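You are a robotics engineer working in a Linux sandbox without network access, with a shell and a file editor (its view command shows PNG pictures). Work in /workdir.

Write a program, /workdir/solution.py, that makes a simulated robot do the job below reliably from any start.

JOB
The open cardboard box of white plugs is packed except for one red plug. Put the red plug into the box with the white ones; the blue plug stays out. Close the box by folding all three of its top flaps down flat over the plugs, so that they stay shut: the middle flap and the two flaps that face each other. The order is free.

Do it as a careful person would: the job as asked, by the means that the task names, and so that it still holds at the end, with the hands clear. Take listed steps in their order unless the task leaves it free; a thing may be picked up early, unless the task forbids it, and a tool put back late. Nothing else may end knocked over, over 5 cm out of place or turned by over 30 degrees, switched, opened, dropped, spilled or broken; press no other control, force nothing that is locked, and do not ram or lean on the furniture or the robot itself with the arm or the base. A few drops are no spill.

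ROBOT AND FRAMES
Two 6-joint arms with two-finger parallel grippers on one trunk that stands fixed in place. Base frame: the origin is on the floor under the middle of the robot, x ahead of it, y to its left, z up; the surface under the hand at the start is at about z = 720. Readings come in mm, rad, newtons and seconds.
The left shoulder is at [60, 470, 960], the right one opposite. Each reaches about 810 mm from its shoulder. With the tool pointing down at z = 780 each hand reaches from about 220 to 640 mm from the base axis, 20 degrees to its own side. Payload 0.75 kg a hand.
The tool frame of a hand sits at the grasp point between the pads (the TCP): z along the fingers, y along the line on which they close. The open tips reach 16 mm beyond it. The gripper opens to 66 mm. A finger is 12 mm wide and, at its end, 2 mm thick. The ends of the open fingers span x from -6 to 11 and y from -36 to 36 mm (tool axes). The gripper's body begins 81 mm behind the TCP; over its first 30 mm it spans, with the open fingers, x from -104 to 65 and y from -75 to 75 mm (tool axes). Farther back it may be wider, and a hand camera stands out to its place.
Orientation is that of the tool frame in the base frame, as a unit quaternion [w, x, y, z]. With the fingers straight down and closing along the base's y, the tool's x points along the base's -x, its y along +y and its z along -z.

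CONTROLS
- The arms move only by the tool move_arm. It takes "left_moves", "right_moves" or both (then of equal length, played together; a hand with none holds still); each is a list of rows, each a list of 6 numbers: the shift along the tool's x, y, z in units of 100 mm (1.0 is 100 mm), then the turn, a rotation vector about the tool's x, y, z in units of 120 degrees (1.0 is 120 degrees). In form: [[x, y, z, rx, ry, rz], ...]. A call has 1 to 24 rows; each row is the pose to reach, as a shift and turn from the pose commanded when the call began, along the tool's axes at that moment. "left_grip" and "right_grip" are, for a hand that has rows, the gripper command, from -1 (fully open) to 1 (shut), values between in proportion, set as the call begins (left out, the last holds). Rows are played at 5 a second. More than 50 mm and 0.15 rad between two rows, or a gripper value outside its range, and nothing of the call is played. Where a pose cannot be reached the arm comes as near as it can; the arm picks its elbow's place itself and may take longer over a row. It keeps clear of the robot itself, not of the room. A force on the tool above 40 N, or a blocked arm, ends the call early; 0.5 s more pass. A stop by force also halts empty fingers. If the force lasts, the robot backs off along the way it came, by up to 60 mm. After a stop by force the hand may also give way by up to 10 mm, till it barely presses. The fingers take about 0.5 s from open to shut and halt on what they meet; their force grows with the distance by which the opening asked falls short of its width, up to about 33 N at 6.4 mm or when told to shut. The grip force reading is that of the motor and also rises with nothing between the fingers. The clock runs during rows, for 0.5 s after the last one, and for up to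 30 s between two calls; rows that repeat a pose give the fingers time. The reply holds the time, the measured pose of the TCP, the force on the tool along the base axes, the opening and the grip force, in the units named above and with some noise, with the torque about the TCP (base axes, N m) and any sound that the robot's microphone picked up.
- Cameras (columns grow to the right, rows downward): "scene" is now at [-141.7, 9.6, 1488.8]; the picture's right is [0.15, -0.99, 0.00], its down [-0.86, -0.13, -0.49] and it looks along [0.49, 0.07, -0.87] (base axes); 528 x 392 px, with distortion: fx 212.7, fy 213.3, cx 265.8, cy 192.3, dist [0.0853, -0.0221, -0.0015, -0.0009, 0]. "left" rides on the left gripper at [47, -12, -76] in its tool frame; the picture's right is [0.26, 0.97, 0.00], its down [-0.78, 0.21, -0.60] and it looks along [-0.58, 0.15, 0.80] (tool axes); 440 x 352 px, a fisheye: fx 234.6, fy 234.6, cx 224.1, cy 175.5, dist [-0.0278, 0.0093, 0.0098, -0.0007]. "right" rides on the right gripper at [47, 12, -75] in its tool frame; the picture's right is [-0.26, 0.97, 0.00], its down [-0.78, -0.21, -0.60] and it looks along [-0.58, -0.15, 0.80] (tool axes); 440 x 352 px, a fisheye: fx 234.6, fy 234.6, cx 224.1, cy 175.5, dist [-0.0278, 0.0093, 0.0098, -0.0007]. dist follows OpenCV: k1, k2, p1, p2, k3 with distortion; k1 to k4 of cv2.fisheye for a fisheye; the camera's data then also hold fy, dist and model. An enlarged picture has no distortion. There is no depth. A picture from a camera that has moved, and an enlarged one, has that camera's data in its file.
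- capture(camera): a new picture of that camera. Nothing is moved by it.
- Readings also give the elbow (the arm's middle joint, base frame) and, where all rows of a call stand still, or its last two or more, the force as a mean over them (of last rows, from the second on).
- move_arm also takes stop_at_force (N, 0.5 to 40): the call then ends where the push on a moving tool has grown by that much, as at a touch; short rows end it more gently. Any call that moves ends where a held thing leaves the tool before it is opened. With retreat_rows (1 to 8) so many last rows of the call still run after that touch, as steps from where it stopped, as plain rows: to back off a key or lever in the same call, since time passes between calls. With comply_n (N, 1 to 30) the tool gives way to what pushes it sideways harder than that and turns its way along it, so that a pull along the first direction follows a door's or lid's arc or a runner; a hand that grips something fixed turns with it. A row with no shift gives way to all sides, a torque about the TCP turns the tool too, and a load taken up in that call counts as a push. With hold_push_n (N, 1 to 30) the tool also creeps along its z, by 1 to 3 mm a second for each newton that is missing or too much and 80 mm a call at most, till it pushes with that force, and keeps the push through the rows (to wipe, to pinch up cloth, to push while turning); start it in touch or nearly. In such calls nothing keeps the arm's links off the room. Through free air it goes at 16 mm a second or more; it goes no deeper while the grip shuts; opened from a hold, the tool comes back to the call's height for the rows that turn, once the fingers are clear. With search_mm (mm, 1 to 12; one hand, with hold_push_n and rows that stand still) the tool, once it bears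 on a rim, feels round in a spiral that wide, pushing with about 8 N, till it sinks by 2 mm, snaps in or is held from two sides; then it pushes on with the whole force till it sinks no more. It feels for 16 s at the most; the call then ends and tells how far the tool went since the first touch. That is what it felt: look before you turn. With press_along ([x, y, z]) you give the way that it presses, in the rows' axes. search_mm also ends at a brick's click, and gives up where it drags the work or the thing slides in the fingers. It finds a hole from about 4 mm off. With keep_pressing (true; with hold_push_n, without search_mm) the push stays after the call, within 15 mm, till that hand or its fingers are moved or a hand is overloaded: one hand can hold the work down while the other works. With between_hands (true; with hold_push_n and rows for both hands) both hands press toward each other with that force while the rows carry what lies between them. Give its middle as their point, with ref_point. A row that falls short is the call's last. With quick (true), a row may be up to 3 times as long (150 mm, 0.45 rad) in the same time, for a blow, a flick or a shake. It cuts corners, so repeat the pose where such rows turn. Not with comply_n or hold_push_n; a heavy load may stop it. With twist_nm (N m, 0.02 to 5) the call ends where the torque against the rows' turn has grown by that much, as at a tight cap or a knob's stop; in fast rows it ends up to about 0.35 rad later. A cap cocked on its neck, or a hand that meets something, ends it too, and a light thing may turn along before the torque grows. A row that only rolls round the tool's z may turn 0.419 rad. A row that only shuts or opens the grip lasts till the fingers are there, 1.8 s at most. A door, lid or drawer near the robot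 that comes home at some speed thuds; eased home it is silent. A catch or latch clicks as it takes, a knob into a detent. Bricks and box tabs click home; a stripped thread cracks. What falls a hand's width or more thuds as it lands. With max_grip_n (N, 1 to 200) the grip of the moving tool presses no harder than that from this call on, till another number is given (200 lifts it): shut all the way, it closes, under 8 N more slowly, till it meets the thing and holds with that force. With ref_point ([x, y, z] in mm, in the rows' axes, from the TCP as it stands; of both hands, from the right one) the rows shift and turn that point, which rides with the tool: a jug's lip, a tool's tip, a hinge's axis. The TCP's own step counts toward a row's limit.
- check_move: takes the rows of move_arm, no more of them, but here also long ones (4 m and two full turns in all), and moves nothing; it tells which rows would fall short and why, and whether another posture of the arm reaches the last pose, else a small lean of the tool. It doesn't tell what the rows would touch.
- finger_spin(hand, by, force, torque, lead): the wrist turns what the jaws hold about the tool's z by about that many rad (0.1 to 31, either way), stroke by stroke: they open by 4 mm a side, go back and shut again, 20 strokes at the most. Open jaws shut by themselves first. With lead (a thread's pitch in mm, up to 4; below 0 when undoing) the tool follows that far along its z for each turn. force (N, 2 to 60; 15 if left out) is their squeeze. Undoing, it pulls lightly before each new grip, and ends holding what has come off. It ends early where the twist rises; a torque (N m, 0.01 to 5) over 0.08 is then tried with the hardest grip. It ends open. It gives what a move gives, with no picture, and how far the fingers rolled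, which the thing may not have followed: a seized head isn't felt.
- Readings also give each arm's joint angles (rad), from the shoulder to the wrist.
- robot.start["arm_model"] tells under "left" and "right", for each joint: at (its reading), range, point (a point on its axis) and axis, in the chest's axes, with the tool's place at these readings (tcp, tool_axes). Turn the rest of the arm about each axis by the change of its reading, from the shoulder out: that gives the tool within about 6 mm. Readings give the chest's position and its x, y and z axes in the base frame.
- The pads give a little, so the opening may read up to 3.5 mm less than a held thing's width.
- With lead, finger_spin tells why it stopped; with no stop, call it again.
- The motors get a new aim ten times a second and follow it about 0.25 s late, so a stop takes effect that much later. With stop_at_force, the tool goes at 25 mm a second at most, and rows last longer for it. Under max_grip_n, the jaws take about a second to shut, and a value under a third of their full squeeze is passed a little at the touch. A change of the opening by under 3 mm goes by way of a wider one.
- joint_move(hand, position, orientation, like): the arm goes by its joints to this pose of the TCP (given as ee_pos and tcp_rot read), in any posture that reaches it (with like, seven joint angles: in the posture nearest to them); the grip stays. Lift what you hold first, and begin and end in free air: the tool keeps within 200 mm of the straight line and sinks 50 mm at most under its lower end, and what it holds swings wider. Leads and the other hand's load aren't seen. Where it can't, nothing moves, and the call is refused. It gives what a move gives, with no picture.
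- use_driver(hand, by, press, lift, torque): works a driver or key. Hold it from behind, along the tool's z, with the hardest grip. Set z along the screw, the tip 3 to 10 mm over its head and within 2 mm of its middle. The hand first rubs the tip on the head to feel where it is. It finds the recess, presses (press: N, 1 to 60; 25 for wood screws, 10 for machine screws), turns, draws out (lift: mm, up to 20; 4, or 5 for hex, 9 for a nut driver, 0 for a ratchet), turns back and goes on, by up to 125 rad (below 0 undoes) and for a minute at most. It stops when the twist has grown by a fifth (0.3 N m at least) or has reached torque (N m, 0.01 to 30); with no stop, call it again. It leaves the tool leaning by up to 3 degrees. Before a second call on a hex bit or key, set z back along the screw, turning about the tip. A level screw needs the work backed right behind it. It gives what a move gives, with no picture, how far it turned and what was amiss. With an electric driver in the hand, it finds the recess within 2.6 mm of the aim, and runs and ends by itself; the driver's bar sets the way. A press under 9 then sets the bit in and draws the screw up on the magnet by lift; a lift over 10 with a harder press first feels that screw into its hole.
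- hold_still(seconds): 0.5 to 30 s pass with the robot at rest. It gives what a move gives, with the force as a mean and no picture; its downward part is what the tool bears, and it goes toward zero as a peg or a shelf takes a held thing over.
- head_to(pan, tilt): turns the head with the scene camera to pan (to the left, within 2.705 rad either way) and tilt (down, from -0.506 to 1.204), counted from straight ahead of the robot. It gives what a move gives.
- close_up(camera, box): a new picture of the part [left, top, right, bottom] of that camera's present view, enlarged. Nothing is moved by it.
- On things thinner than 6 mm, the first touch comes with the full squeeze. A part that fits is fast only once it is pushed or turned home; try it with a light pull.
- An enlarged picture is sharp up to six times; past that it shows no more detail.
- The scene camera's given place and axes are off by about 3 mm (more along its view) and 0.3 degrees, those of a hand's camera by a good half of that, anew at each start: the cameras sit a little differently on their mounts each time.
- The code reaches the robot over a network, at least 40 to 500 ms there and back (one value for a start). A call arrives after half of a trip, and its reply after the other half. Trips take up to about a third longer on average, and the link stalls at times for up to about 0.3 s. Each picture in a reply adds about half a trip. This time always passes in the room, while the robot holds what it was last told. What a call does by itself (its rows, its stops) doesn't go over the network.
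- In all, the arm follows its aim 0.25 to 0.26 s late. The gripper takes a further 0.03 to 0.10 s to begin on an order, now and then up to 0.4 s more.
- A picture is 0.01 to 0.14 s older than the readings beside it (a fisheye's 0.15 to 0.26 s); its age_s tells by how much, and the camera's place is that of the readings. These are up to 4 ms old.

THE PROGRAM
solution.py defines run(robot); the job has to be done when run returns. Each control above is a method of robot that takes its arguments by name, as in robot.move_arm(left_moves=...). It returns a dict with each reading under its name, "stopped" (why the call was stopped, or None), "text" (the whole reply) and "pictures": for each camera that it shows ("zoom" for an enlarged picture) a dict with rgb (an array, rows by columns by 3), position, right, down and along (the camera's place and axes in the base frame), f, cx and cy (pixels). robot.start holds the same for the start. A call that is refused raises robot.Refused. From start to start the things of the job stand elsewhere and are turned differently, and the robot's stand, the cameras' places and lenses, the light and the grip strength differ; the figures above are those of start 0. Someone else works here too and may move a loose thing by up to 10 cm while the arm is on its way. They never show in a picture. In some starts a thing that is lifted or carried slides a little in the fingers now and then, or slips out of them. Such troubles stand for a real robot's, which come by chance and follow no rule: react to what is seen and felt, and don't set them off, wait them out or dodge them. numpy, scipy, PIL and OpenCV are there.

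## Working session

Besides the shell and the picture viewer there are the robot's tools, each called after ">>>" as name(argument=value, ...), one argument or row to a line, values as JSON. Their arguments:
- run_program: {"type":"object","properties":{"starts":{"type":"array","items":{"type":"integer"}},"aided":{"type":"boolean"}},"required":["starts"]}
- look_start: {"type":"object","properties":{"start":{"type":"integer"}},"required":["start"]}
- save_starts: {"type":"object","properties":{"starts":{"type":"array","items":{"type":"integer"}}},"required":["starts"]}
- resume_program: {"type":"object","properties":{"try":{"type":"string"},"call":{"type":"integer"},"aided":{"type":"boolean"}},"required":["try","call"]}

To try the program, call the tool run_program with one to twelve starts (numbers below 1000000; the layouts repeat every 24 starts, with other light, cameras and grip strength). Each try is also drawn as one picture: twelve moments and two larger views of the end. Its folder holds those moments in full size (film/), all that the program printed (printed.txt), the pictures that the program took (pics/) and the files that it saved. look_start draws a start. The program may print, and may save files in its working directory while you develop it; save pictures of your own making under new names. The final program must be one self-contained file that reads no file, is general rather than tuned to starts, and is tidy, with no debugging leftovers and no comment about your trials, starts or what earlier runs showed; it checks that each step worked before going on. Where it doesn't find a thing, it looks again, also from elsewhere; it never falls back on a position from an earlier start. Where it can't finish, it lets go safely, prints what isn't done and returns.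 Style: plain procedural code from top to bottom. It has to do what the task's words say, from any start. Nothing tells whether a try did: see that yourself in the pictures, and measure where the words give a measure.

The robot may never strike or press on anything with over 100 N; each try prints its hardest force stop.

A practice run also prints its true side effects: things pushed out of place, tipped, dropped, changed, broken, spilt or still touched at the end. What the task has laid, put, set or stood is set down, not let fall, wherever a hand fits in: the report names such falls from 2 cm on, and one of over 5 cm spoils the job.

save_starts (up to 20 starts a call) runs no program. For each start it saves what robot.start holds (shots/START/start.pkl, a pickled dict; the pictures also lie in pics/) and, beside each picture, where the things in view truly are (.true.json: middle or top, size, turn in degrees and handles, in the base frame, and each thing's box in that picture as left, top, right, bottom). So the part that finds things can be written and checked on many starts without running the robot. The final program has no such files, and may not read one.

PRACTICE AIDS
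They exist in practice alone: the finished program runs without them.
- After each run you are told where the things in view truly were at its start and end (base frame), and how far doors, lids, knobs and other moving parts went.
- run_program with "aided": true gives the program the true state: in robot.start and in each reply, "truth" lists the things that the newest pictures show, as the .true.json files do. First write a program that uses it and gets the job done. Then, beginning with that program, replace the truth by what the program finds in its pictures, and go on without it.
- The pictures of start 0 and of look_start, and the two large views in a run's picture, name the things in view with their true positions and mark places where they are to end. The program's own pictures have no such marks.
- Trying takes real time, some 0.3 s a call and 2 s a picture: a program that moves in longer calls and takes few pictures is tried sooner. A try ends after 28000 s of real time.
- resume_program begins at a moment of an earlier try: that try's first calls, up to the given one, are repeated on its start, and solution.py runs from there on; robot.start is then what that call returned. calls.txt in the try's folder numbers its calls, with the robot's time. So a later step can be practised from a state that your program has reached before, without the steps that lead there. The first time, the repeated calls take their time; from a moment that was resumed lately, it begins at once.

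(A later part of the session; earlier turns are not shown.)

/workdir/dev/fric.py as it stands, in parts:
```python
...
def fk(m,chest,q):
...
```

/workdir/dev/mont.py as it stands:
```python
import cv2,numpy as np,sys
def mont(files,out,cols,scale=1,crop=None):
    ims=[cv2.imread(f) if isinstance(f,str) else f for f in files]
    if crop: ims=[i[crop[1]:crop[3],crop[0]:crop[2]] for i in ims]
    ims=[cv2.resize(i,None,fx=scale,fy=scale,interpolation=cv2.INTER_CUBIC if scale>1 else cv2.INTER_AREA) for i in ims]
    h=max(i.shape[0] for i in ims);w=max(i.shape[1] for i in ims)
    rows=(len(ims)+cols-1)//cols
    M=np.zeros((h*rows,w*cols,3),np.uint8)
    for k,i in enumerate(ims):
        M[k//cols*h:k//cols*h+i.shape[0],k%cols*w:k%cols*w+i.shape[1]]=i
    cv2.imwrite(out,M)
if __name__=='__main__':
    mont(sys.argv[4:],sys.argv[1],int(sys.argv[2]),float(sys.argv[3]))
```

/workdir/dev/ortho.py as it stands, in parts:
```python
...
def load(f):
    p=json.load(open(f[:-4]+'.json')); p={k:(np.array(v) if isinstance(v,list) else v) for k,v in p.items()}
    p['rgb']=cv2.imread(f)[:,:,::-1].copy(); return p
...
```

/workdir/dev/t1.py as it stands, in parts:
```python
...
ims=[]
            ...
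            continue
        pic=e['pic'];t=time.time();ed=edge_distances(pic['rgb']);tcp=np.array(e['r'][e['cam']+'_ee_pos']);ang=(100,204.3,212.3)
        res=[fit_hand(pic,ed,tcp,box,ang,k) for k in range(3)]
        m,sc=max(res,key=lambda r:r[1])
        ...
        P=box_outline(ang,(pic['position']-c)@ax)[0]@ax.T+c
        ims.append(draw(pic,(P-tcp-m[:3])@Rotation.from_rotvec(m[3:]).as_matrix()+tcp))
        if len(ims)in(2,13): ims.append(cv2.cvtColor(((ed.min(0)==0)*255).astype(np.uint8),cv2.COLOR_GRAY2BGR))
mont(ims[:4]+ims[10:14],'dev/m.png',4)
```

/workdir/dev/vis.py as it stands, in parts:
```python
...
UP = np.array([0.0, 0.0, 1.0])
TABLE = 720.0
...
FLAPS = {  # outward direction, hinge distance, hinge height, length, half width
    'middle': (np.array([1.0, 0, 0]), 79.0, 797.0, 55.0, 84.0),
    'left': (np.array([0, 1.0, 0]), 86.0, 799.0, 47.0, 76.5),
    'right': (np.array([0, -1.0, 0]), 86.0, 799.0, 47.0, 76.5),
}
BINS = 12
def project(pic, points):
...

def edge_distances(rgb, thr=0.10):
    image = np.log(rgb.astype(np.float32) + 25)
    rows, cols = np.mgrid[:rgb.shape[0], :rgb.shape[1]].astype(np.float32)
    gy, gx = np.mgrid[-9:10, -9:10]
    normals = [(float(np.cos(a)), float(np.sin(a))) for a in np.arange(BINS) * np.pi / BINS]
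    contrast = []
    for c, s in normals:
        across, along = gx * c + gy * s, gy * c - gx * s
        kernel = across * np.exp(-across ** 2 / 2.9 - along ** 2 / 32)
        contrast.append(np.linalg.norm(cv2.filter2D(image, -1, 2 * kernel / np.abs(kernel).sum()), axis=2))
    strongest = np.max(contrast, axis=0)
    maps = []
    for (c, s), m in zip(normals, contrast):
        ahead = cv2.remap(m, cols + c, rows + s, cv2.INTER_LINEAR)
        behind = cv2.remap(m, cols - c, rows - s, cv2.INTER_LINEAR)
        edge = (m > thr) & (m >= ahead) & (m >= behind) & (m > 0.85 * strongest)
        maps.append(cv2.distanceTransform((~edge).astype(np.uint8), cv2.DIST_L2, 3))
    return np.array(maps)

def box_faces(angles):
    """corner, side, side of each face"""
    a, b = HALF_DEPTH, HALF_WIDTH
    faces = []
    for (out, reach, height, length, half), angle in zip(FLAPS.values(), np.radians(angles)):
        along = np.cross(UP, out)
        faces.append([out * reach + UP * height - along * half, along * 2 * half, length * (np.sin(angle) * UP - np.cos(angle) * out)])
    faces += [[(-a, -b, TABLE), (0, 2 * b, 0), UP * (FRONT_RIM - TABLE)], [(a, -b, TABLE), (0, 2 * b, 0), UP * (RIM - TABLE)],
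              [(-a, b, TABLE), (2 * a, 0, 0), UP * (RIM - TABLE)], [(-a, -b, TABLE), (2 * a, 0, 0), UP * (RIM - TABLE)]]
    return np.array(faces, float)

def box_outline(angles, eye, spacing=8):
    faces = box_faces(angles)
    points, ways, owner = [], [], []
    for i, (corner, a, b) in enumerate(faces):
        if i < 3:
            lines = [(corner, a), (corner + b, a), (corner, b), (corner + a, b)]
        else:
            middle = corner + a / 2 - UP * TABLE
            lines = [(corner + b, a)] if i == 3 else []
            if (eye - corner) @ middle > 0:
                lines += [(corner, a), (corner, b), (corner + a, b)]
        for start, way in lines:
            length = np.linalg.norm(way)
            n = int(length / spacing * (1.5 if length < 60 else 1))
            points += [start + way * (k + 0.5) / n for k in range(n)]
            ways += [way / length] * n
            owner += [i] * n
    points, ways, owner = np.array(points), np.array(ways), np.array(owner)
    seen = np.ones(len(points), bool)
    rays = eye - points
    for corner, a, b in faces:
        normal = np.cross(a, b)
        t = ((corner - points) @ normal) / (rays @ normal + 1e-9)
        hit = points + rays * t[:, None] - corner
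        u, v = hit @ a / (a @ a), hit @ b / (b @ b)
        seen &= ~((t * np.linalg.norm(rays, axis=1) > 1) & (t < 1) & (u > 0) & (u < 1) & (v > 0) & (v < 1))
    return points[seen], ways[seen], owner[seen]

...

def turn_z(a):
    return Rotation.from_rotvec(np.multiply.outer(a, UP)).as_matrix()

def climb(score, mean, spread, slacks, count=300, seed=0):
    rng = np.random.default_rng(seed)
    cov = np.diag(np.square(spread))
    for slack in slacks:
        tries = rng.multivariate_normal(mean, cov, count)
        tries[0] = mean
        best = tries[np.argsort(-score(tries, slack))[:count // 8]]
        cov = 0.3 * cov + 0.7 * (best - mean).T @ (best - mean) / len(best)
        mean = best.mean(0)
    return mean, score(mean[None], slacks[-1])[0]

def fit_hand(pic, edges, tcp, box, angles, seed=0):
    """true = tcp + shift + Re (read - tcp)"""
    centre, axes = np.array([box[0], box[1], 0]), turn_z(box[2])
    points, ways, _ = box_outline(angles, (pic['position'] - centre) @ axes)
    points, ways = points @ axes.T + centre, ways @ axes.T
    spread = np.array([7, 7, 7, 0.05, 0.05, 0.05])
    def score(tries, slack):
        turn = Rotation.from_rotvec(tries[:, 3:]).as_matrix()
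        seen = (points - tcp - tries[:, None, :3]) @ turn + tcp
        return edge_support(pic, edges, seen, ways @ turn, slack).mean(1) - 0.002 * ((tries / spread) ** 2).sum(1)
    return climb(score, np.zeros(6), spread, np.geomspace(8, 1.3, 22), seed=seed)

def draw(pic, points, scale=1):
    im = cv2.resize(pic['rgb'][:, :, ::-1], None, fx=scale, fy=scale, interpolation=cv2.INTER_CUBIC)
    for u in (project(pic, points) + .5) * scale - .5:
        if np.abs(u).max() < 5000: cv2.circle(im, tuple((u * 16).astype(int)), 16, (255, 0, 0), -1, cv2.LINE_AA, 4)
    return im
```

```bash
cd /workdir; python3 - <<'E'
s=open('dev/vis.py').read()
a=s.index('def edge_distances');b=s.index('def box_faces')
s=s[:a]+'''def ramp(value, low, high):
    return np.clip((value - low) / (high - low), 0, 1)

def card_maps(rgb):
    image = np.log(rgb.astype(np.float32) + 25)
    rows, cols = np.mgrid[:rgb.shape[0], :rgb.shape[1]].astype(np.float32)
    def shifted(m, c, s):
        return cv2.remap(m, cols + c, rows + s, cv2.INTER_LINEAR, borderMode=cv2.BORDER_REPLICATE)
    gy, gx = np.mgrid[-9:10, -9:10]
    normals = [(float(np.cos(a)), float(np.sin(a))) for a in np.arange(BINS) * np.pi / BINS]
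    contrast = []
    for c, s in normals:
        across, along = gx * c + gy * s, gy * c - gx * s
        kernel = across * np.exp(-across ** 2 / 2.9 - along ** 2 / 32)
        contrast.append(np.linalg.norm(cv2.filter2D(image, -1, 2 * kernel / np.abs(kernel).sum()), axis=2))
    strongest = np.max(contrast, axis=0)
    r, g, b = cv2.split(cv2.GaussianBlur(rgb.astype(np.float32), (0, 0), 1) + 5)
    yellow = np.maximum(ramp(np.log(g / b), 0.06, 0.12), ramp(g, 215, 235))
    card = ramp(np.log(r / g), 0.38, 0.30) * yellow * ramp(g, 55, 95) * ramp(strongest, 0.2, 0.1)
    card = cv2.morphologyEx(card, cv2.MORPH_OPEN, np.ones((4, 4)))
    ridges = [(m > 0.08) & (m >= shifted(m, c, s)) & (m >= shifted(m, -c, -s)) & (m > 0.8 * strongest)
              for (c, s), m in zip(normals, contrast)]
    distances = []
    for side in (1, -1):
        for (c, s), ridge in zip(normals, ridges):
            inner = np.maximum(shifted(card, 4 * side * c, 4 * side * s), shifted(card, 7 * side * c, 7 * side * s))
            distances.append(cv2.distanceTransform((~ridge | (inner < 0.3)).astype(np.uint8), cv2.DIST_L2, 3))
    return card, np.array(distances)

'''+s[b:]
a=s.index('def box_outline');b=s.index('def turn_z')
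s=s[:a]+'''def box_samples(angles, eye):
    faces = box_faces(angles)
    samples = []
    for i, (corner, a, b) in enumerate(faces):
        if i >= 3 and (eye - corner) @ (corner + a / 2 - UP * TABLE) < 0:
            continue
        sense = np.sign(np.cross(a, b) @ (corner - eye))
        for start, way in ((corner, a), (corner + a, b), (corner + a + b, -a), (corner + b, -b)):
            length = np.linalg.norm(way)
            n = 9 if length < 100 else 16
            samples += [[*(start + way * (k + 0.5) / n), *(sense * way / length), i] for k in range(n)]
        samples += [[*(corner + a * u + b * v), 0, 0, 0, i] for u in np.linspace(0.06, 0.94, 8) for v in (0.2, 0.5, 0.8)]
    samples = np.array(samples)
    points = samples[:, :3]
    rays = eye - points
    seen = np.ones(len(points), bool)
    for corner, a, b in faces:
        normal = np.cross(a, b)
        t = ((corner - points) @ normal) / (rays @ normal + 1e-9)
        hit = points + rays * t[:, None] - corner
        u, v = hit @ a / (a @ a), hit @ b / (b @ b)
        seen &= ~((t * np.linalg.norm(rays, axis=1) > 1) & (t < 1) & (u > 0) & (u < 1) & (v > 0) & (v < 1))
    return points[seen], samples[seen, 3:6], samples[seen, 6]

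def support(pic, points, ways, slack):
    card, distances = pic['maps']
    at = project(pic, points)
    step = project(pic, points + ways) - at
    k = np.rint(np.arctan2(step[..., 0], -step[..., 1]) * BINS / np.pi).astype(int) % (2 * BINS)
    col, row = np.rint(at[..., 0]).astype(int), np.rint(at[..., 1]).astype(int)
    h, w = card.shape
    inside = (col >= 2) & (col < w - 2) & (row >= 2) & (row < h - 2)
    col, row = col.clip(0, w - 1), row.clip(0, h - 1)
    on_edge = np.exp(-0.5 * (distances[k, row, col] / slack) ** 2)
    return np.where(inside, np.where(ways.any(-1), on_edge, card[row, col]), 0.1)

'''+s[b:]
a=s.index('def climb');b=s.index('def draw')
s=s[:a]+'''def climb(score, mean, spread, slacks, count=240, seed=0):
    rng = np.random.default_rng(seed)
    cov = np.diag(np.square(spread))
    for k, slack in enumerate(slacks):
        tries = rng.multivariate_normal(mean, cov, count * (4 if k == 0 else 1))
        tries[0] = mean
        best = tries[np.argsort(-score(tries, slack))[:count // 8]]
        cov = 0.3 * cov + 0.7 * (best - mean).T @ (best - mean) / len(best)
        mean = best.mean(0)
    return mean, score(mean[None], slacks[-1])[0]

def fit_hand(pic, tcp, box, angles, seed=0):
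    """true = tcp + shift + Re (read - tcp)"""
    centre, axes = np.array([box[0], box[1], 0]), turn_z(box[2])
    points, ways, _ = box_samples(angles, (pic['position'] - centre) @ axes)
    points, ways = points @ axes.T + centre, ways @ axes.T
    spread = np.array([9, 9, 9, 0.07, 0.07, 0.07])
    def score(tries, slack):
        turn = Rotation.from_rotvec(tries[:, 3:]).as_matrix()
        seen = (points - tcp - tries[:, None, :3]) @ turn + tcp
        return support(pic, seen, ways @ turn, slack).mean(1) - 0.002 * ((tries / spread) ** 2).sum(1)
    return climb(score, np.zeros(6), spread, np.geomspace(12, 1.3, 26), seed=seed)

'''+s[b:]
open('dev/vis.py','w').write(s)
s=open('dev/t1.py').read()
s=s.replace("ed=edge_distances(pic['rgb'])","pic['maps']=card_maps(pic['rgb'])").replace('fit_hand(pic,ed,','fit_hand(pic,').replace('box_outline','box_samples')
s=s.replace("cv2.cvtColor(((ed.min(0)==0)*255).astype(np.uint8),cv2.COLOR_GRAY2BGR)","np.dstack([pic['maps'][0]*255,pic['maps'][0]*128,(pic['maps'][1].min(0)==0)*255]).astype(np.uint8)")
s=s.replace("ims=[]","ims=[];OUT=[]").replace("        c,ax=","        OUT.append((s,e['cam'],e['tag'],e['r'][e['cam']+'_joint angles'],m,sc))\n        c,ax=")+"pickle.dump(OUT,open('dev/herr.pkl','wb'))\n"
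open('dev/t1.py','w').write(s)
E
python3 dev/t1.py
cat > dev/t2.py <<'E'
import pickle,sys
sys.path.insert(0,'dev')
from fric import *
O=pickle.load(open('dev/herr.pkl','rb'))
for s,h,tag,q,m,sc in O:
    am,cp,ca,L=pickle.load(open(f'runs/007_start{s}/log.pkl','rb'))
    J=np.delete(fk(am[h],cp,q)[2],2,1)
    W=np.diag([1/2]*3+[1/.01]*3)
    rows=[(np.delete(fk(am[h],cp,o[3])[2],2,1),o[4]) for o in O if o[:2]==(s,h)]
    dq=np.linalg.lstsq(np.vstack([W@r[0] for r in rows]),np.concatenate([W@r[1] for r in rows]),rcond=None)[0]
    res=m-J@dq
    print(s,h,tag,'q',np.degrees(np.delete(q,2)).round(),'dq',np.degrees(dq),'res',res[:3],np.degrees(res[3:]))
E
python3 dev/t2.py
```

```text
0 right over [372.6  14.  942.1] [-3.   6.1 -0.2] [-3.9 -5.5  1.8] 0.60 | others [('0.59', 2.5), ('0.60', 0.6), ('0.60', 0.0)] 0.7
0 right tilt [ 300.4 -108.2  885.2] [-4.7 -5.  -8.5] [ 3.9 -3.6 11.4] 0.52 | others [('0.51', 0.1), ('0.51', 0.3), ('0.52', 0.0)] 0.7
0 right tilt2 [311.6 -89.6 870.8] [-7.1 -1.3 -7.2] [ 4.9 -2.6 10.5] 0.57 | others [('0.56', 0.5), ('0.55', 1.2), ('0.57', 0.0)] 0.7
0 left over [376.3  51.9 934.4] [-3.   7.1  1.2] [ 1.8 -2.9  1.4] 0.63 | others [('0.63', 0.0), ('0.63', 0.2), ('0.63', 0.2)] 0.7
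0 left tilt [395.3 187.  885. ] [3.7 2.6 0.6] [ 0.9  5.  -3.2] 0.54 | others [('0.53', 0.7), ('0.54', 0.0), ('0.54', 0.4)] 0.6
0 left tilt2 [384.8 175.2 854.3] [-8.   2.7 -2.4] [-0.3 -0.1 -0.9] 0.55 | others [('0.55', 0.0), ('0.55', 0.1), ('0.55', 0.0)] 0.6
7 right over [316.2  49.1 943.9] [-4.7 -1.3 -1.3] [-2.2 -2.7 -0. ] 0.60 | others [('0.60', 2.8), ('0.60', 0.0), ('0.60', 2.6)] 0.7
7 right tilt [281.5 -88.1 883.7] [ 6.4 -4.1 -0.3] [0.8 0.7 5.7] 0.45 | others [('0.45', 0.0), ('0.44', 0.8), ('0.43', 2.1)] 0.7
7 right tilt2 [285.  -69.8 870.3] [-0.5 -3.9  1.1] [1.  0.1 3.4] 0.51 | others [('0.51', 0.0), ('0.48', 6.0), ('0.49', 6.1)] 0.6
7 left over [312.2  90.8 934.1] [-14.5   3.1  10.2] [-1.2  2.7  3.4] 0.57 | others [('0.57', 2.6), ('0.57', 0.0), ('0.57', 0.7)] 0.6
7 left tilt [287.1 225.9 884.5] [15.3  4.7 23.8] [-3.4 -0.2  7.3] 0.58 | others [('0.58', 0.0), ('0.57', 4.1), ('0.57', 2.2)] 0.5
7 left tilt2 [284.4 206.8 853.8] [21.8 11.1 25.9] [-3.9  1.3  6.9] 0.58 | others [('0.58', 0.0), ('0.55', 1.7), ('0.58', 0.7)] 0.5
18 right over [403.2  -5.6 947.7] [ -5.   -6.3 -15.4] [-7.8 -2.7  1.9] 0.62 | others [('0.61', 1.6), ('0.61', 1.6), ('0.62', 0.0)] 0.6
18 right tilt [ 427.6 -145.   890.3] [-11.3   3.6 -13.3] [-4.4 -2.6  9.6] 0.41 | others [('0.41', 0.0), ('0.41', 0.0), ('0.41', 0.0)] 0.8
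18 right tilt2 [ 419.1 -127.3  869.7] [-6.2 -1.5 -4.6] [-3.3 -1.2 10.2] 0.40 | others [('0.40', 0.1), ('0.40', 0.0), ('0.40', 0.0)] 0.8
18 left over [413.8  42.2 930.8] [-4.7 -1.1  5.1] [-2.7 -0.6  0.4] 0.61 | others [('0.61', 0.4), ('0.61', 0.0), ('0.61', 0.1)] 0.6
18 left tilt [331.9 151.2 872.7] [-0.8  8.2  3.4] [ 2.4 -1.   3.7] 0.52 | others [('0.50', 2.4), ('0.52', 0.0), ('0.52', 0.9)] 0.5
18 left tilt2 [336.8 136.6 850.7] [-1.5 10.8 -0.4] [ 2.2 -1.8  4.4] 0.53 | others [('0.53', 0.7), ('0.53', 0.0), ('0.53', 0.7)] 0.5
0 right over q [ 57.  59.  17.   0. 105.  74.] dq [ 1.   0.4 -0.4 -4.6  1.9 -2.9] res [-4.7 13.9  1.6] [ 0.  -2.8 -0.9]
0 right tilt q [ 48.   8. 132. 110.  20. -38.] dq [ 1.   0.4 -0.4 -4.6  1.9 -2.9] res [  8.1 -12.9  -7.7] [5.1 0.1 3.9]
0 right tilt2 q [ 49.  14. 129. 121.  21. -49.] dq [ 1.   0.4 -0.4 -4.6  1.9 -2.9] res [  5.9 -10.2  -7.2] [5.9 1.3 3.1]
0 left over q [53. 36. 60.  0. 84. 34.] dq [ 0.2  0.6 -1.2 -2.2  2.1  2. ] res [-5.9  1.6 -0. ] [-0.7 -2.1 -0.2]
0 left tilt q [ 20.  25. 106.  58.  65. -34.] dq [ 0.2  0.6 -1.2 -2.2  2.1  2. ] res [7.9 1.7 1. ] [-0.2  3.2 -1.6]
0 left tilt2 q [ 22.  28. 107.  61.  61. -37.] dq [ 0.2  0.6 -1.2 -2.2  2.1  2. ] res [-3.6  2.5 -2.5] [-1.1 -1.9  0.9]
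7 right over q [ 64.  60.  14.  -0. 106.  65.] dq [-0.   0.4 -0.5 -1.7  1.3 -0.9] res [-8.2  4.4 -0.3] [-0.5 -1.7 -0.4]
7 right tilt q [ 46.  12. 127.  88.  31. -29.] dq [-0.   0.4 -0.5 -1.7  1.3 -0.9] res [ 9.8 -5.8 -0.1] [0.8 1.5 3. ]
7 right tilt2 q [ 48.  17. 125.  98.  31. -39.] dq [-0.   0.4 -0.5 -1.7  1.3 -0.9] res [ 3.  -6.3  0.9] [0.8 1.1 0.7]
7 left over q [56. 22. 84. -0. 74. 56.] dq [-2.4 -2.8  1.4  6.3  0.9 -0.2] res [-7.8 -3.  -4.8] [ 2.6 -2.  -0.5]
7 left tilt q [ 22.   2. 142.  79.  47. -44.] dq [-2.4 -2.8  1.4  6.3  0.9 -0.2] res [2.  2.2 4.2] [ 1.  -0.6  0.5]
7 left tilt2 q [ 26.  10. 142.  89.  44. -53.] dq [-2.4 -2.8  1.4  6.3  0.9 -0.2] res [5.1 7.5 6.5] [ 0.   1.1 -0.4]
18 right over q [ 54.  58.  17.   0. 105.  32.] dq [ 1.6  3.4 -5.  -6.5  5.1 -1.8] res [-4.8  3.2 -6.4] [-1.3  0.3  0.1]
18 right tilt q [ 23.  32.  91.  55.  68. -25.] dq [ 1.6  3.4 -5.  -6.5  5.1 -1.8] res [-1.2  0.7  0.6] [-1.5 -1.2 -0.2]
18 right tilt2 q [ 26.  34.  92.  58.  65. -28.] dq [ 1.6  3.4 -5.  -6.5  5.1 -1.8] res [ 5.3 -5.9  9. ] [-0.9  0.3  0.1]
18 left over q [50. 45. 44.  0. 90. 74.] dq [-0.3 -1.7  1.7  1.9 -2.3 -0.6] res [-3.5  3.8 -3. ] [ 0.3 -0.6  0.7]
18 left tilt q [ 41.   8. 136. 115.  21. -45.] dq [-0.3 -1.7  1.7  1.9 -2.3 -0.6] res [-1.7 -3.7  2.9] [ 1.2 -0.9  1.1]
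18 left tilt2 q [ 42.  14. 134. 131.  24. -59.] dq [-0.3 -1.7  1.7  1.9 -2.3 -0.6] res [-1.5 -1.6 -0.6] [ 0.7 -2.1  2. ]
```

View /workdir/dev/m.png

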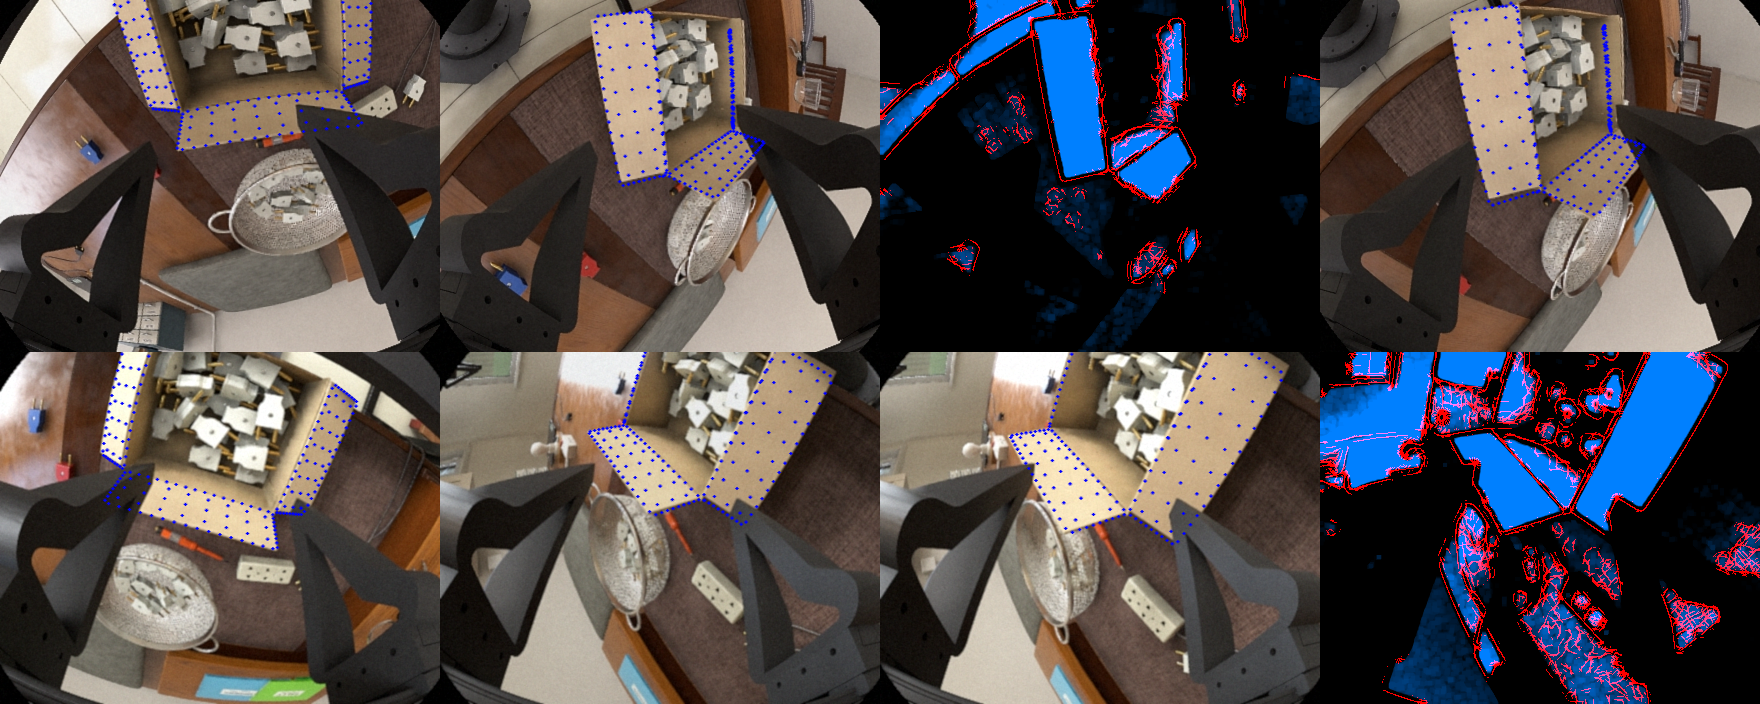

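```bash
cd /workdir; python3 - <<'E'
s=open('dev/vis.py').read()
a=s.index('def box_samples');b=s.index('    samples = np.array(samples)')
s=s[:a]+'''G = dict(thick=1.2)
def box_samples(angles, eye):
    faces = box_faces(angles)
    samples = []
    for i, (corner, a, b) in enumerate(faces):
        normal = unit(np.cross(a, b))
        facing = normal @ unit(corner + (a + b) / 2 - eye)
        if abs(facing) < 0.15:
            continue
        edges = [(corner + a + b, -a), (corner, a), (corner + a, b), (corner + b, -b)]
        inner_wall = i >= 3 and (eye - corner) @ (corner + a / 2 - UP * TABLE) < 0
        for start, way in edges[:1] if inner_wall else edges:
            n = 9 if np.linalg.norm(way) < 100 else 16
            outward = np.cross(way, start - eye)
            outward *= -np.sign(outward @ (corner + (a + b) / 2 - start))
            start = start + (i < 3) * G['thick'] * np.sign(outward @ normal) * normal
            samples += [[*(start + way * (k + 0.5) / n), *(np.sign(facing) * unit(way)), i] for k in range(n)]
        if not inner_wall:
            samples += [[*(corner + a * u + b * v), 0, 0, 0, i] for u in np.linspace(0.1, 0.9, 8) for v in (0.25, 0.5, 0.75)]
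'''+s[b:]
s=s.replace("def ramp","def unit(v):\n    return v / np.linalg.norm(v)\n\ndef ramp")
s=s.replace("seen &= ~((t * np.linalg.norm(rays, axis=1) > 1)","seen &= ~((np.abs((corner - points) @ unit(normal)) > 2) & (t > 0)")
s=s.replace("on_edge, card[row, col])","on_edge, min(slack / 3, 1) * card[row, col])")
open('dev/vis.py','w').write(s)
s=open('dev/t1.py').read()
s=s.replace("@Rotation.from_rotvec(m[3:]).as_matrix()+tcp))","@Rotation.from_rotvec(m[3:]).as_matrix()+tcp,2)[:500,250:750])").replace("if len(ims)in(2,13)","if 0").replace("ims[:4]+ims[10:14]","[ims[i] for i in (0,2,5,8,11,12,14,17)]")
open('dev/t1.py','w').write(s)
E
python3 dev/t1.py; python3 dev/t2.py
```

```text
0 right over [372.6  14.  942.1] [-6.1  5.7 -0.3] [-3.8 -6.8  2.1] 0.42 | others [('0.42', 0.0), ('0.41', 0.3), ('0.42', 0.4)] 0.8
0 right tilt [ 300.4 -108.2  885.2] [-4.6 -3.5 -5. ] [ 2.5 -3.  10.9] 0.47 | others [('0.47', 0.3), ('0.47', 0.2), ('0.47', 0.0)] 0.6
0 right tilt2 [311.6 -89.6 870.8] [-15.6  11.    0.6] [-3.9 -4.   6.9] 0.53 | others [('0.53', 0.0), ('0.53', 0.3), ('0.53', 0.5)] 0.6
0 left over [376.3  51.9 934.4] [-5.2  9.5  2.7] [ 1.2 -3.2  0.4] 0.45 | others [('0.45', 0.0), ('0.44', 1.7), ('0.45', 1.6)] 0.8
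0 left tilt [395.3 187.  885. ] [-5.1  1.6 -0. ] [ 2.   1.1 -1. ] 0.49 | others [('0.49', 0.0), ('0.46', 2.1), ('0.45', 1.7)] 0.6
0 left tilt2 [384.8 175.2 854.3] [-8.4  2.9 -1.7] [ 0.2 -0.1 -0.2] 0.44 | others [('0.43', 1.8), ('0.42', 1.5), ('0.44', 0.0)] 0.6
7 right over [316.2  49.1 943.9] [-3.  -1.6 -0. ] [-1.9 -1.9 -0.7] 0.41 | others [('0.40', 1.7), ('0.40', 3.2), ('0.41', 0.0)] 0.7
7 right tilt [281.5 -88.1 883.7] [-3.3  2.7  0.8] [-2.1 -1.2  2. ] 0.49 | others [('0.49', 0.1), ('0.48', 2.9), ('0.49', 0.0)] 0.6
7 right tilt2 [285.  -69.8 870.3] [-5.4  1.3  3.6] [-2.1 -2.6  1.2] 0.53 | others [('0.47', 2.1), ('0.53', 0.0), ('0.51', 3.3)] 0.6
7 left over [312.2  90.8 934.1] [-13.6   0.8  12.4] [-0.5  3.4  4. ] 0.45 | others [('0.45', 0.1), ('0.45', 0.0), ('0.45', 0.4)] 0.7
7 left tilt [287.1 225.9 884.5] [21.   4.1 19.4] [-4.1  0.1  6.2] 0.51 | others [('0.47', 7.2), ('0.46', 8.7), ('0.51', 0.0)] 0.6
7 left tilt2 [284.4 206.8 853.8] [30.2  9.5 22.2] [-4.4  2.4  5.5] 0.51 | others [('0.46', 12.2), ('0.47', 12.5), ('0.51', 0.0)] 0.6
18 right over [403.2  -5.6 947.7] [ -7.1  -9.2 -16.3] [-6.7 -3.7  1.8] 0.45 | others [('0.45', 2.2), ('0.45', 0.0), ('0.45', 2.2)] 0.7
18 right tilt [ 427.6 -145.   890.3] [-13.6   7.6 -11. ] [-6.6 -4.   8.6] 0.49 | others [('0.47', 2.3), ('0.49', 0.0), ('0.47', 2.4)] 0.6
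18 right tilt2 [ 419.1 -127.3  869.7] [-12.1   2.2  -7. ] [-4.6 -4.5  8.2] 0.53 | others [('0.51', 0.8), ('0.53', 0.5), ('0.53', 0.0)] 0.6
18 left over [413.8  42.2 930.8] [-5.6 -6.7  7. ] [-1.1 -0.9  0.5] 0.48 | others [('0.48', 0.1), ('0.48', 0.2), ('0.48', 0.0)] 0.8
18 left tilt [331.9 151.2 872.7] [ 0.8 10.   2.7] [ 2.2 -1.5  2.8] 0.47 | others [('0.46', 0.1), ('0.46', 0.2), ('0.47', 0.0)] 0.6
18 left tilt2 [336.8 136.6 850.7] [ 3.2 14.6  0.7] [1.1 0.2 2.7] 0.44 | others [('0.44', 0.0), ('0.44', 0.2), ('0.44', 0.1)] 0.6
0 right over q [ 57.  59.  17.   0. 105.  74.] dq [ 1.9  0.2 -0.6 -5.5  0.1 -1.9] res [-6.5  4.9 -1.2] [-1.2 -2.1 -0.2]
0 right tilt q [ 48.   8. 132. 110.  20. -38.] dq [ 1.9  0.2 -0.6 -5.5  0.1 -1.9] res [  9.9 -12.3  -3.1] [4.8 1.2 3.4]
0 right tilt2 q [ 49.  14. 129. 121.  21. -49.] dq [ 1.9  0.2 -0.6 -5.5  0.1 -1.9] res [0.5 1.  2.1] [-1.7  0.1 -0.6]
0 left over q [53. 36. 60.  0. 84. 34.] dq [ 0.4 -1.   1.1 -1.7  0.   1.1] res [-4.7  4.7 -0.9] [ 0.1 -1.9 -0.2]
0 left tilt q [ 20.  25. 106.  58.  65. -34.] dq [ 0.4 -1.   1.1 -1.7  0.   1.1] res [ 3.2 -1.6  0.5] [ 0.5  0.7 -0.2]
0 left tilt2 q [ 22.  28. 107.  61.  61. -37.] dq [ 0.4 -1.   1.1 -1.7  0.   1.1] res [-0.  -0.3 -1.8] [-1.2 -0.6  0.7]
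7 right over q [ 64.  60.  14.  -0. 106.  65.] dq [ 0.7 -0.1 -0.2 -2.2 -0.1  0.2] res [-4.  -2.1 -2.1] [-1.4  0.2 -0.5]
7 right tilt q [ 46.  12. 127.  88.  31. -29.] dq [ 0.7 -0.1 -0.2 -2.2 -0.1  0.2] res [1.6 1.5 1.7] [-1.3 -0.  -0.1]
7 right tilt2 q [ 48.  17. 125.  98.  31. -39.] dq [ 0.7 -0.1 -0.2 -2.2 -0.1  0.2] res [ 0.3 -0.3  4.4] [-1.4 -1.5 -1. ]
7 left over q [56. 22. 84. -0. 74. 56.] dq [-2.5 -1.5  0.1  5.9  1.5 -0. ] res [-10.7  -3.2   0.6] [ 2.6 -1.4 -0.1]
7 left tilt q [ 22.   2. 142.  79.  47. -44.] dq [-2.5 -1.5  0.1  5.9  1.5 -0. ] res [2.8 4.3 0.3] [ 0.6 -0.5 -0.2]
7 left tilt2 q [ 26.  10. 142.  89.  44. -53.] dq [-2.5 -1.5  0.1  5.9  1.5 -0. ] res [8.7 9.3 3.9] [-0.   1.9 -1.4]
18 right over q [ 54.  58.  17.   0. 105.  32.] dq [ 2.2  2.3 -3.4 -7.   3.  -1.7] res [ -6.2  -5.2 -10.6] [-1.2  0.6 -0.2]
18 right tilt q [ 23.  32.  91.  55.  68. -25.] dq [ 2.2  2.3 -3.4 -7.   3.  -1.7] res [-0.6  4.4  4.5] [-2.7 -1.5 -0.5]
18 right tilt2 q [ 26.  34.  92.  58.  65. -28.] dq [ 2.2  2.3 -3.4 -7.   3.  -1.7] res [ 2.4 -2.   8. ] [-1.1 -1.9 -1.2]
18 left over q [50. 45. 44.  0. 90. 74.] dq [-0.2 -1.7  1.5  1.6 -2.2 -0.4] res [-4.9 -1.8 -1.2] [ 1.8 -0.7  0.7]
18 left tilt q [ 41.   8. 136. 115.  21. -45.] dq [-0.2 -1.7  1.5  1.6 -2.2 -0.4] res [-0.1 -0.9  1.9] [ 1.  -1.4  0.3]
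18 left tilt2 q [ 42.  14. 134. 131.  24. -59.] dq [-0.2 -1.7  1.5  1.6 -2.2 -0.4] res [3.2 3.3 0.2] [-0.3 -0.1  0.5]
```

View /workdir/dev/m.png

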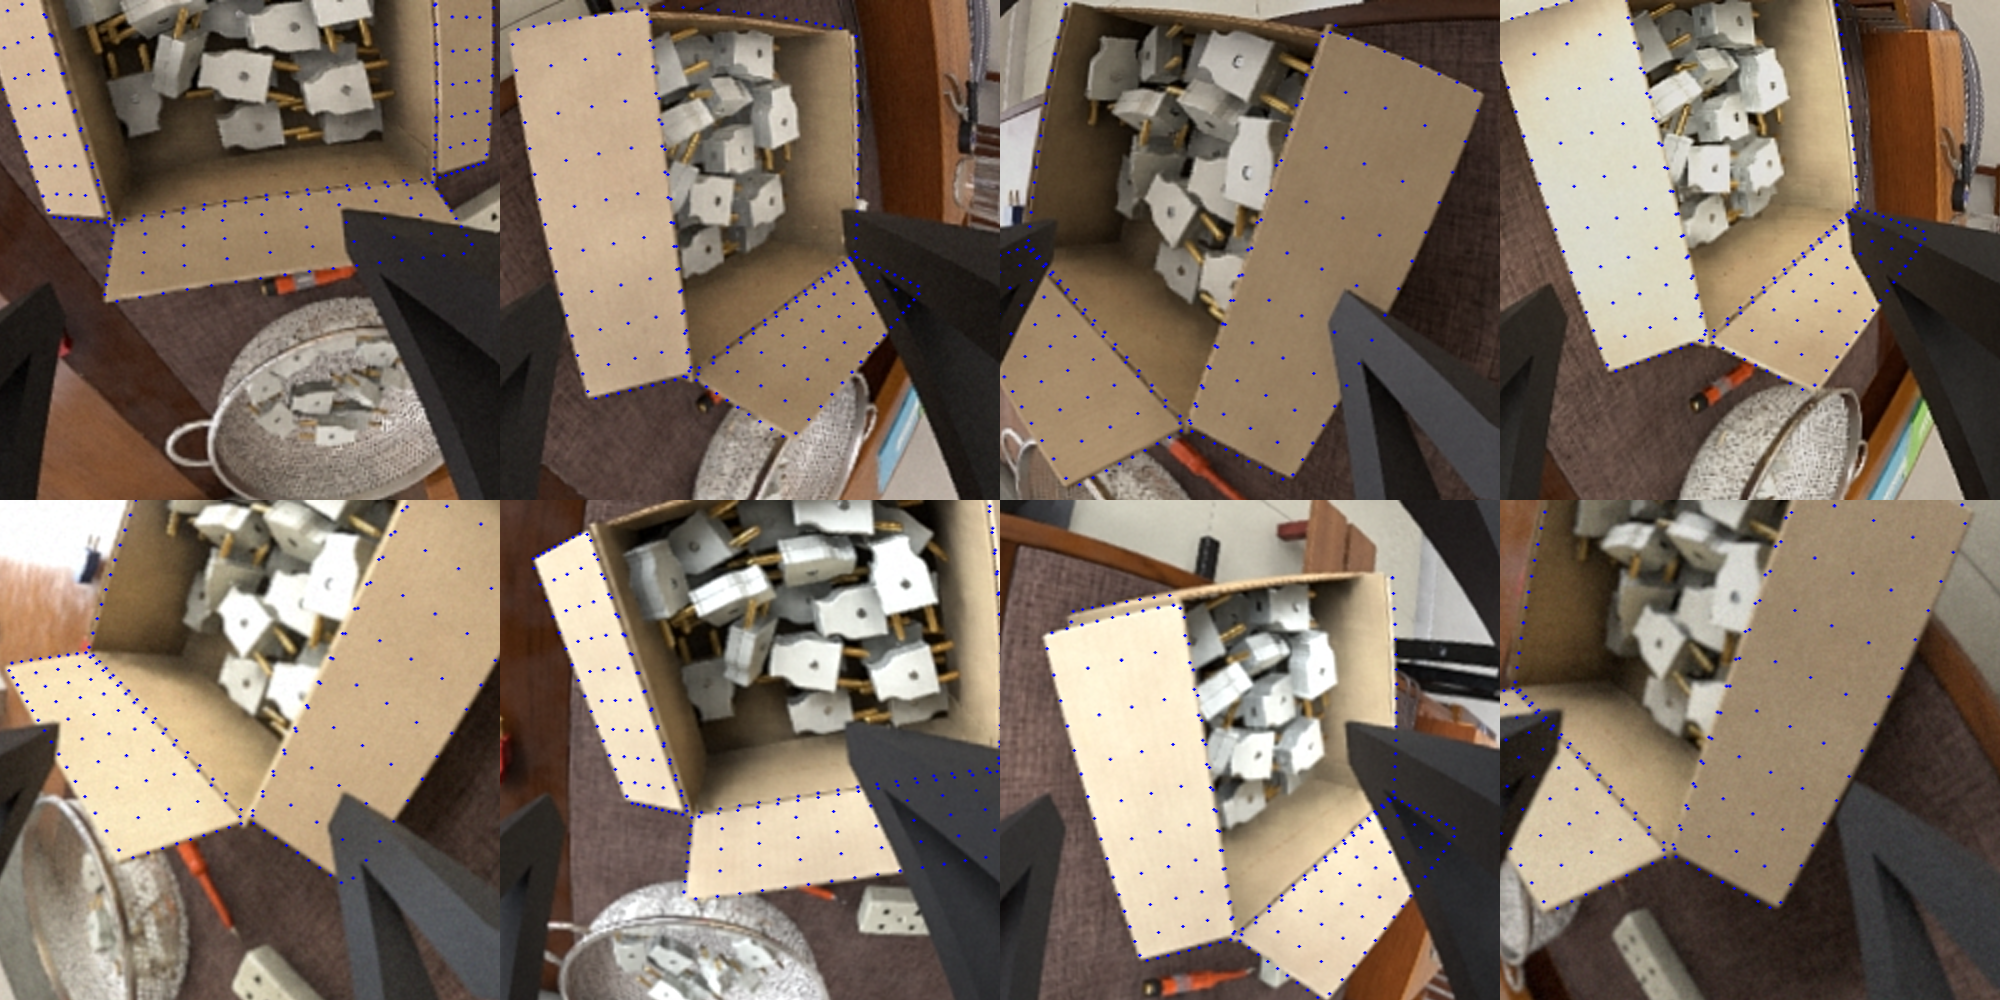

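```bash
cd /workdir; cat >> dev/vis.py <<'E'

def find_edges(pic, points, ways, reach):
    """for each outline sample: where the nearest fitting edge lies, its normal and a weight"""
    at = project(pic, points)
    step = project(pic, points + ways) - at
    step /= np.linalg.norm(step, axis=1, keepdims=True) + 1e-9
    normal = np.stack([-step[:, 1], step[:, 0]], 1)
    offsets = np.arange(-12, 12.1, 0.25)
    def profile(image, aside=0):
        grid = ((at + aside * step)[:, None] + offsets[:, None] * normal[:, None]).astype(np.float32)
        return cv2.remap(image, grid[..., 0], grid[..., 1], cv2.INTER_LINEAR, borderMode=cv2.BORDER_REPLICATE)
    image = cv2.GaussianBlur(pic['rgb'].astype(np.float32), (0, 0), 0.7)
    colour = np.mean([profile(image, aside) for aside in (-3, -1.5, 0, 1.5, 3)], axis=0)
    slope = np.linalg.norm(np.roll(colour, -4, 1) - np.roll(colour, 4, 1), axis=2)
    card = profile(pic['maps'][0])
    inner = np.maximum(np.roll(card, -16, 1), np.roll(card, -24, 1))
    peak = (slope >= np.roll(slope, 1, 1)) & (slope >= np.roll(slope, -1, 1)) & (np.abs(offsets) <= min(2.5 * reach, 6))
    worth = peak * slope ** 2 / (slope ** 2 + 30 ** 2) * (0.3 + 0.7 * inner) * np.exp(-0.5 * (offsets / reach) ** 2)
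    best = worth.argmax(1)
    h, w = pic['rgb'].shape[:2]
    inside = (at > 4).all(1) & (at < (w - 5, h - 5)).all(1)
    return at + offsets[best, None] * normal, normal, worth.max(1) * inside

def polish(pic, place, state, spread, reaches=(5, 4, 3, 3, 2, 2, 1.5, 1.5, 1.5)):
    """place(state) -> points, ways in the picture's frame"""
    for reach in reaches:
        points, ways = place(state[None])
        edge = ways[0].any(1)
        found, normal, weight = find_edges(pic, points[0, edge], ways[0, edge], reach)
        for _ in range(3):
            tries = state + np.vstack([np.zeros(len(state)), 0.01 * np.diag(spread)])
            miss = ((project(pic, place(tries)[0][:, edge]) - found) * normal).sum(-1)
            slope = (miss[1:] - miss[0]) / 0.01
            trust = weight / (1 + (2 * miss[0] / reach) ** 2) / 2
            state = state - spread * np.linalg.solve(slope * trust @ slope.T + np.eye(len(state)), slope @ (trust * miss[0]) + state / spread)
    return state, weight.mean(), miss[0], weight

def hand_place(pic, tcp, box, angles):
    centre, axes = np.array([box[0], box[1], 0]), turn_z(box[2])
    points, ways, owner = box_samples(angles, (pic['position'] - centre) @ axes)
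    points, ways = points @ axes.T + centre, ways @ axes.T
    def place(tries):
        turn = Rotation.from_rotvec(tries[:, 3:]).as_matrix()
        return (points - tcp - tries[:, None, :3]) @ turn + tcp, ways @ turn
    return place, points, ways, owner
E
cat > dev/t3.py <<'E'
import pickle,sys,time
sys.path.insert(0,'dev')
import vis
from vis import *
from mont import mont
np.set_printoptions(precision=1,suppress=True,linewidth=200)
D=[];ang=(100,204.3,212.3)
O={o[:3]:o[4] for o in pickle.load(open('dev/herr.pkl','rb'))}
for s in (0,7,18):
    L=pickle.load(open(f'runs/007_start{s}/log.pkl','rb'))[3]
    for e in L:
        if e['kind']!='pic' or e['tag'] in('plug','wide'): continue
        pic=e['pic'];pic['maps']=card_maps(pic['rgb'])
        if e['tag']=='box':
            b=[x for x in e['truth'] if x['name']=='cardboard box'][0]; box=[*b['centre'][:2],np.radians(b['yaw']+90)]
            D.append([s,'scene','box',pic,np.array(b['centre']),box,np.zeros(6),np.array([4,4,2,.005,.005,.01]),None])
        else: D.append([s,e['cam'],e['tag'],pic,np.array(e['r'][e['cam']+'_ee_pos']),box,O[s,e['cam'],e['tag']],np.array([12,12,12,.07,.07,.07]),e['r'][e['cam']+'_joint angles']])
def setg(g):
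    vis.FLAPS['middle']=(vis.FLAPS['middle'][0],g[5],g[6],g[0],g[1])
    for k in('left','right'): vis.FLAPS[k]=(vis.FLAPS[k][0],g[7],g[8],g[2],g[3])
    vis.FRONT_RIM=g[4];vis.G['thick']=g[9];vis.HALF_DEPTH=g[10];vis.HALF_WIDTH=g[11];vis.RIM=g[12]
def total(g,keep=False,R=(2,1.5,1.2)):
    setg(g);t=0
    for d in D:
        st,sc,miss,w=polish(d[3],hand_place(d[3],d[4],d[5],ang)[0],d[6],d[7],R)
        if keep:d[6]=st
        t+=sc
    return t/len(D)
g=np.array([54,83,46.5,76,789,79,797,86,799,1,80,86,798.])
print(total(g,True,(5,4,3,3,2,2,1.5,1.2)))
for it,stp in enumerate([1.5,1,1,.5,.5]):
    best=total(g,True,(3,3,2,1.5,1.2))
    best=total(g)
    for j in range(len(g)):
        if j in(5,7):continue
        for sg in(1,-1):
            h=g.copy();h[j]+=sg*stp*(.5 if j==9 else 1);t=total(h)
            if t>best:best=t;g=h;break
    print(best,g)
total(g,True);OUT=[]
for d in D:
    st,sc,miss,w=polish(d[3],hand_place(d[3],d[4],d[5],ang)[0],d[6],d[7])
    print(d[:3],st[:3],np.degrees(st[3:]),'%.2f rms %.2f'%(sc,np.sqrt((w*miss**2).sum()/w.sum())))
    if d[8]:OUT.append((*d[:3],d[8],st,sc))
pickle.dump(OUT,open('dev/herr.pkl','wb'))
E
time python3 dev/t3.py; python3 dev/t2.py | cut -d' ' -f1-3,10-
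```

```text
0.41958322647697444
0.49260100445856136 [ 55.5  83.   48.   74.5 789.   79.  798.5  86.  799.    0.2  78.5  86.  799.5]
0.5090339031460767 [ 55.5  83.   47.   74.5 788.   79.  798.5  86.  799.    0.2  77.5  86.  799.5]
0.5101997642617435 [ 55.5  83.   47.   74.5 787.   79.  798.5  86.  799.    0.2  77.5  86.  799.5]
0.5123414117516665 [ 55.   82.5  47.   74.5 786.5  79.  798.5  86.  799.    0.2  77.5  86.  799.5]
0.5120915561480391 [ 55.   82.5  47.   74.5 786.5  79.  798.   86.  799.    0.2  77.5  86.  799.5]
[0, 'scene', 'box'] [ 4.9 -1.3 -4.6] [-0.2  0.2  0.1] 0.65 rms 0.54
[0, 'right', 'over'] [-0.1  4.1 -2.1] [-3.2 -4.8  2.1] 0.43 rms 0.44
[0, 'right', 'tilt'] [-10.6   9.9  -3.3] [-2.8 -3.9  7. ] 0.56 rms 0.49
[0, 'right', 'tilt2'] [-12.5  10.7  -2.1] [-2.8 -3.7  7.1] 0.57 rms 0.42
[0, 'left', 'over'] [ 3.6  8.  -0.8] [ 1.8 -0.8  1. ] 0.49 rms 0.46
[0, 'left', 'tilt'] [-4.   0.3 -3.3] [ 1.4  1.4 -1.1] 0.50 rms 0.52
[0, 'left', 'tilt2'] [-4.1  0.4 -2.3] [ 1.1  1.5 -1. ] 0.52 rms 0.42
[7, 'scene', 'box'] [ 2.2  1.2 -5.6] [-0.1  0.1 -0.7] 0.59 rms 0.55
[7, 'right', 'over'] [-0.7 -2.6 -2.8] [-1.6 -1.3  0.2] 0.45 rms 0.47
[7, 'right', 'tilt'] [-0.4  3.8 -2.4] [-1.3 -0.8  2.1] 0.48 rms 0.54
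[7, 'right', 'tilt2'] [0.  1.3 0.4] [-0.9 -1.   2.2] 0.56 rms 0.36
[7, 'left', 'over'] [-4.4  8.5  5.7] [-2.3  5.5  3.4] 0.43 rms 0.52
[7, 'left', 'tilt'] [22.9  4.2 15. ] [-5.1  0.5  6.1] 0.51 rms 0.61
[7, 'left', 'tilt2'] [25.9  8.2 21.5] [-3.9  1.1  6.4] 0.52 rms 0.44
[18, 'scene', 'box'] [ 0.3 -1.  -3.5] [-0.2  0.3 -0.2] 0.70 rms 0.47
[18, 'right', 'over'] [ -2.2  -8.  -17. ] [-7.  -2.1  2.2] 0.52 rms 0.42
[18, 'right', 'tilt'] [-13.    9.5 -15.9] [-5.3 -4.   8.3] 0.61 rms 0.39
[18, 'right', 'tilt2'] [-9.3  3.2 -8.8] [-3.8 -3.8  8.6] 0.63 rms 0.42
[18, 'left', 'over'] [-2.  -0.1  2.2] [-2.7  0.1  0.3] 0.43 rms 0.52
[18, 'left', 'tilt'] [ 5.9  8.9 -1.1] [ 2.3 -0.8  2.5] 0.47 rms 0.50
[18, 'left', 'tilt2'] [ 3.7 12.4 -1.3] [ 1.9 -0.1  3. ] 0.41 rms 0.56
0 right over 17.   0. 105.  74.] dq [ 1.9  0.8 -1.2 -5.4 -0.2 -1.6] res [-1.3  1.1  0.1] [-0.9 -0.1  0. ]
0 right tilt 132. 110.  20. -38.] dq [ 1.9  0.8 -1.2 -5.4 -0.2 -1.6] res [ 1.1 -0.3  0.2] [-0.3  0.1  0.1]
0 right tilt2 121.  21. -49.] dq [ 1.9  0.8 -1.2 -5.4 -0.2 -1.6] res [ 1.1 -0.5  1.7] [-0.4  0.2  0. ]
0 left over 84. 34.] dq [ 0.1  0.4 -0.6 -1.9  1.3  1.6] res [0.6 2.7 0.2] [-0.3 -0.1 -0.3]
0 left tilt  58.  65. -34.] dq [ 0.1  0.4 -0.6 -1.9  1.3  1.6] res [-0.1 -2.  -0.6] [ 0.2 -0.   0. ]
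0 left tilt2  61.  61. -37.] dq [ 0.1  0.4 -0.6 -1.9  1.3  1.6] res [ 0.2 -1.4 -0. ] [0.  0.1 0.2]
7 right over 14.  -0. 106.  65.] dq [ 0.2  0.7 -0.7 -1.6  0.4 -0.5] res [-3.2 -1.1 -0. ] [-0.6 -0.1 -0.1]
7 right tilt  88.  31. -29.] dq [ 0.2  0.7 -0.7 -1.6  0.4 -0.5] res [ 1.3  1.2 -0.2] [-0.9  0.1  0.1]
7 right tilt2  98.  31. -39.] dq [ 0.2  0.7 -0.7 -1.6  0.4 -0.5] res [ 2.2 -1.7  2.5] [-0.6 -0.1  0.1]
7 left over 56.] dq [-3.4 -1.1  0.4  6.6  1.8 -1.8] res [-3.9 -0.5 -1. ] [ 0.3 -0.4 -0.1]
7 left tilt 142.  79.  47. -44.] dq [-3.4 -1.1  0.4  6.6  1.8 -1.8] res [ 2.9  1.2 -1.9] [-0.1  0.2 -0.5]
7 left tilt2  89.  44. -53.] dq [-3.4 -1.1  0.4  6.6  1.8 -1.8] res [2.3 4.3 5.5] [ 0.7  0.9 -0.8]
18 right over 17.   0. 105.  32.] dq [ 1.9  3.  -4.  -6.4  3.4 -2.2] res [-1.8 -3.5 -6.8] [-1.4  1.4 -0.3]
18 right tilt 91.  55.  68. -25.] dq [ 1.9  3.  -4.  -6.4  3.4 -2.2] res [-2.7  6.   0.9] [-2.1 -1.7 -0.9]
18 right tilt2 92.  58.  65. -28.] dq [ 1.9  3.  -4.  -6.4  3.4 -2.2] res [ 2.5 -1.4  7.8] [-1.  -1.4 -0.8]
18 left over 90. 74.] dq [-0.7 -0.9  1.1  1.9 -1.9 -1. ] res [-4.1  2.7 -1. ] [-0.1 -0.3  0.7]
18 left tilt 136. 115.  21. -45.] dq [-0.7 -0.9  1.1  1.9 -1.9 -1. ] res [ 1.5 -2.5  0.4] [ 1.1 -0.6 -0.1]
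18 left tilt2 131.  24. -59.] dq [-0.7 -0.9  1.1  1.9 -1.9 -1. ] res [-0.1  0.5  0.9] [ 0.4 -0.3  0.6]
real	0m37.934s
user	0m38.259s
sys	0m0.460s
```

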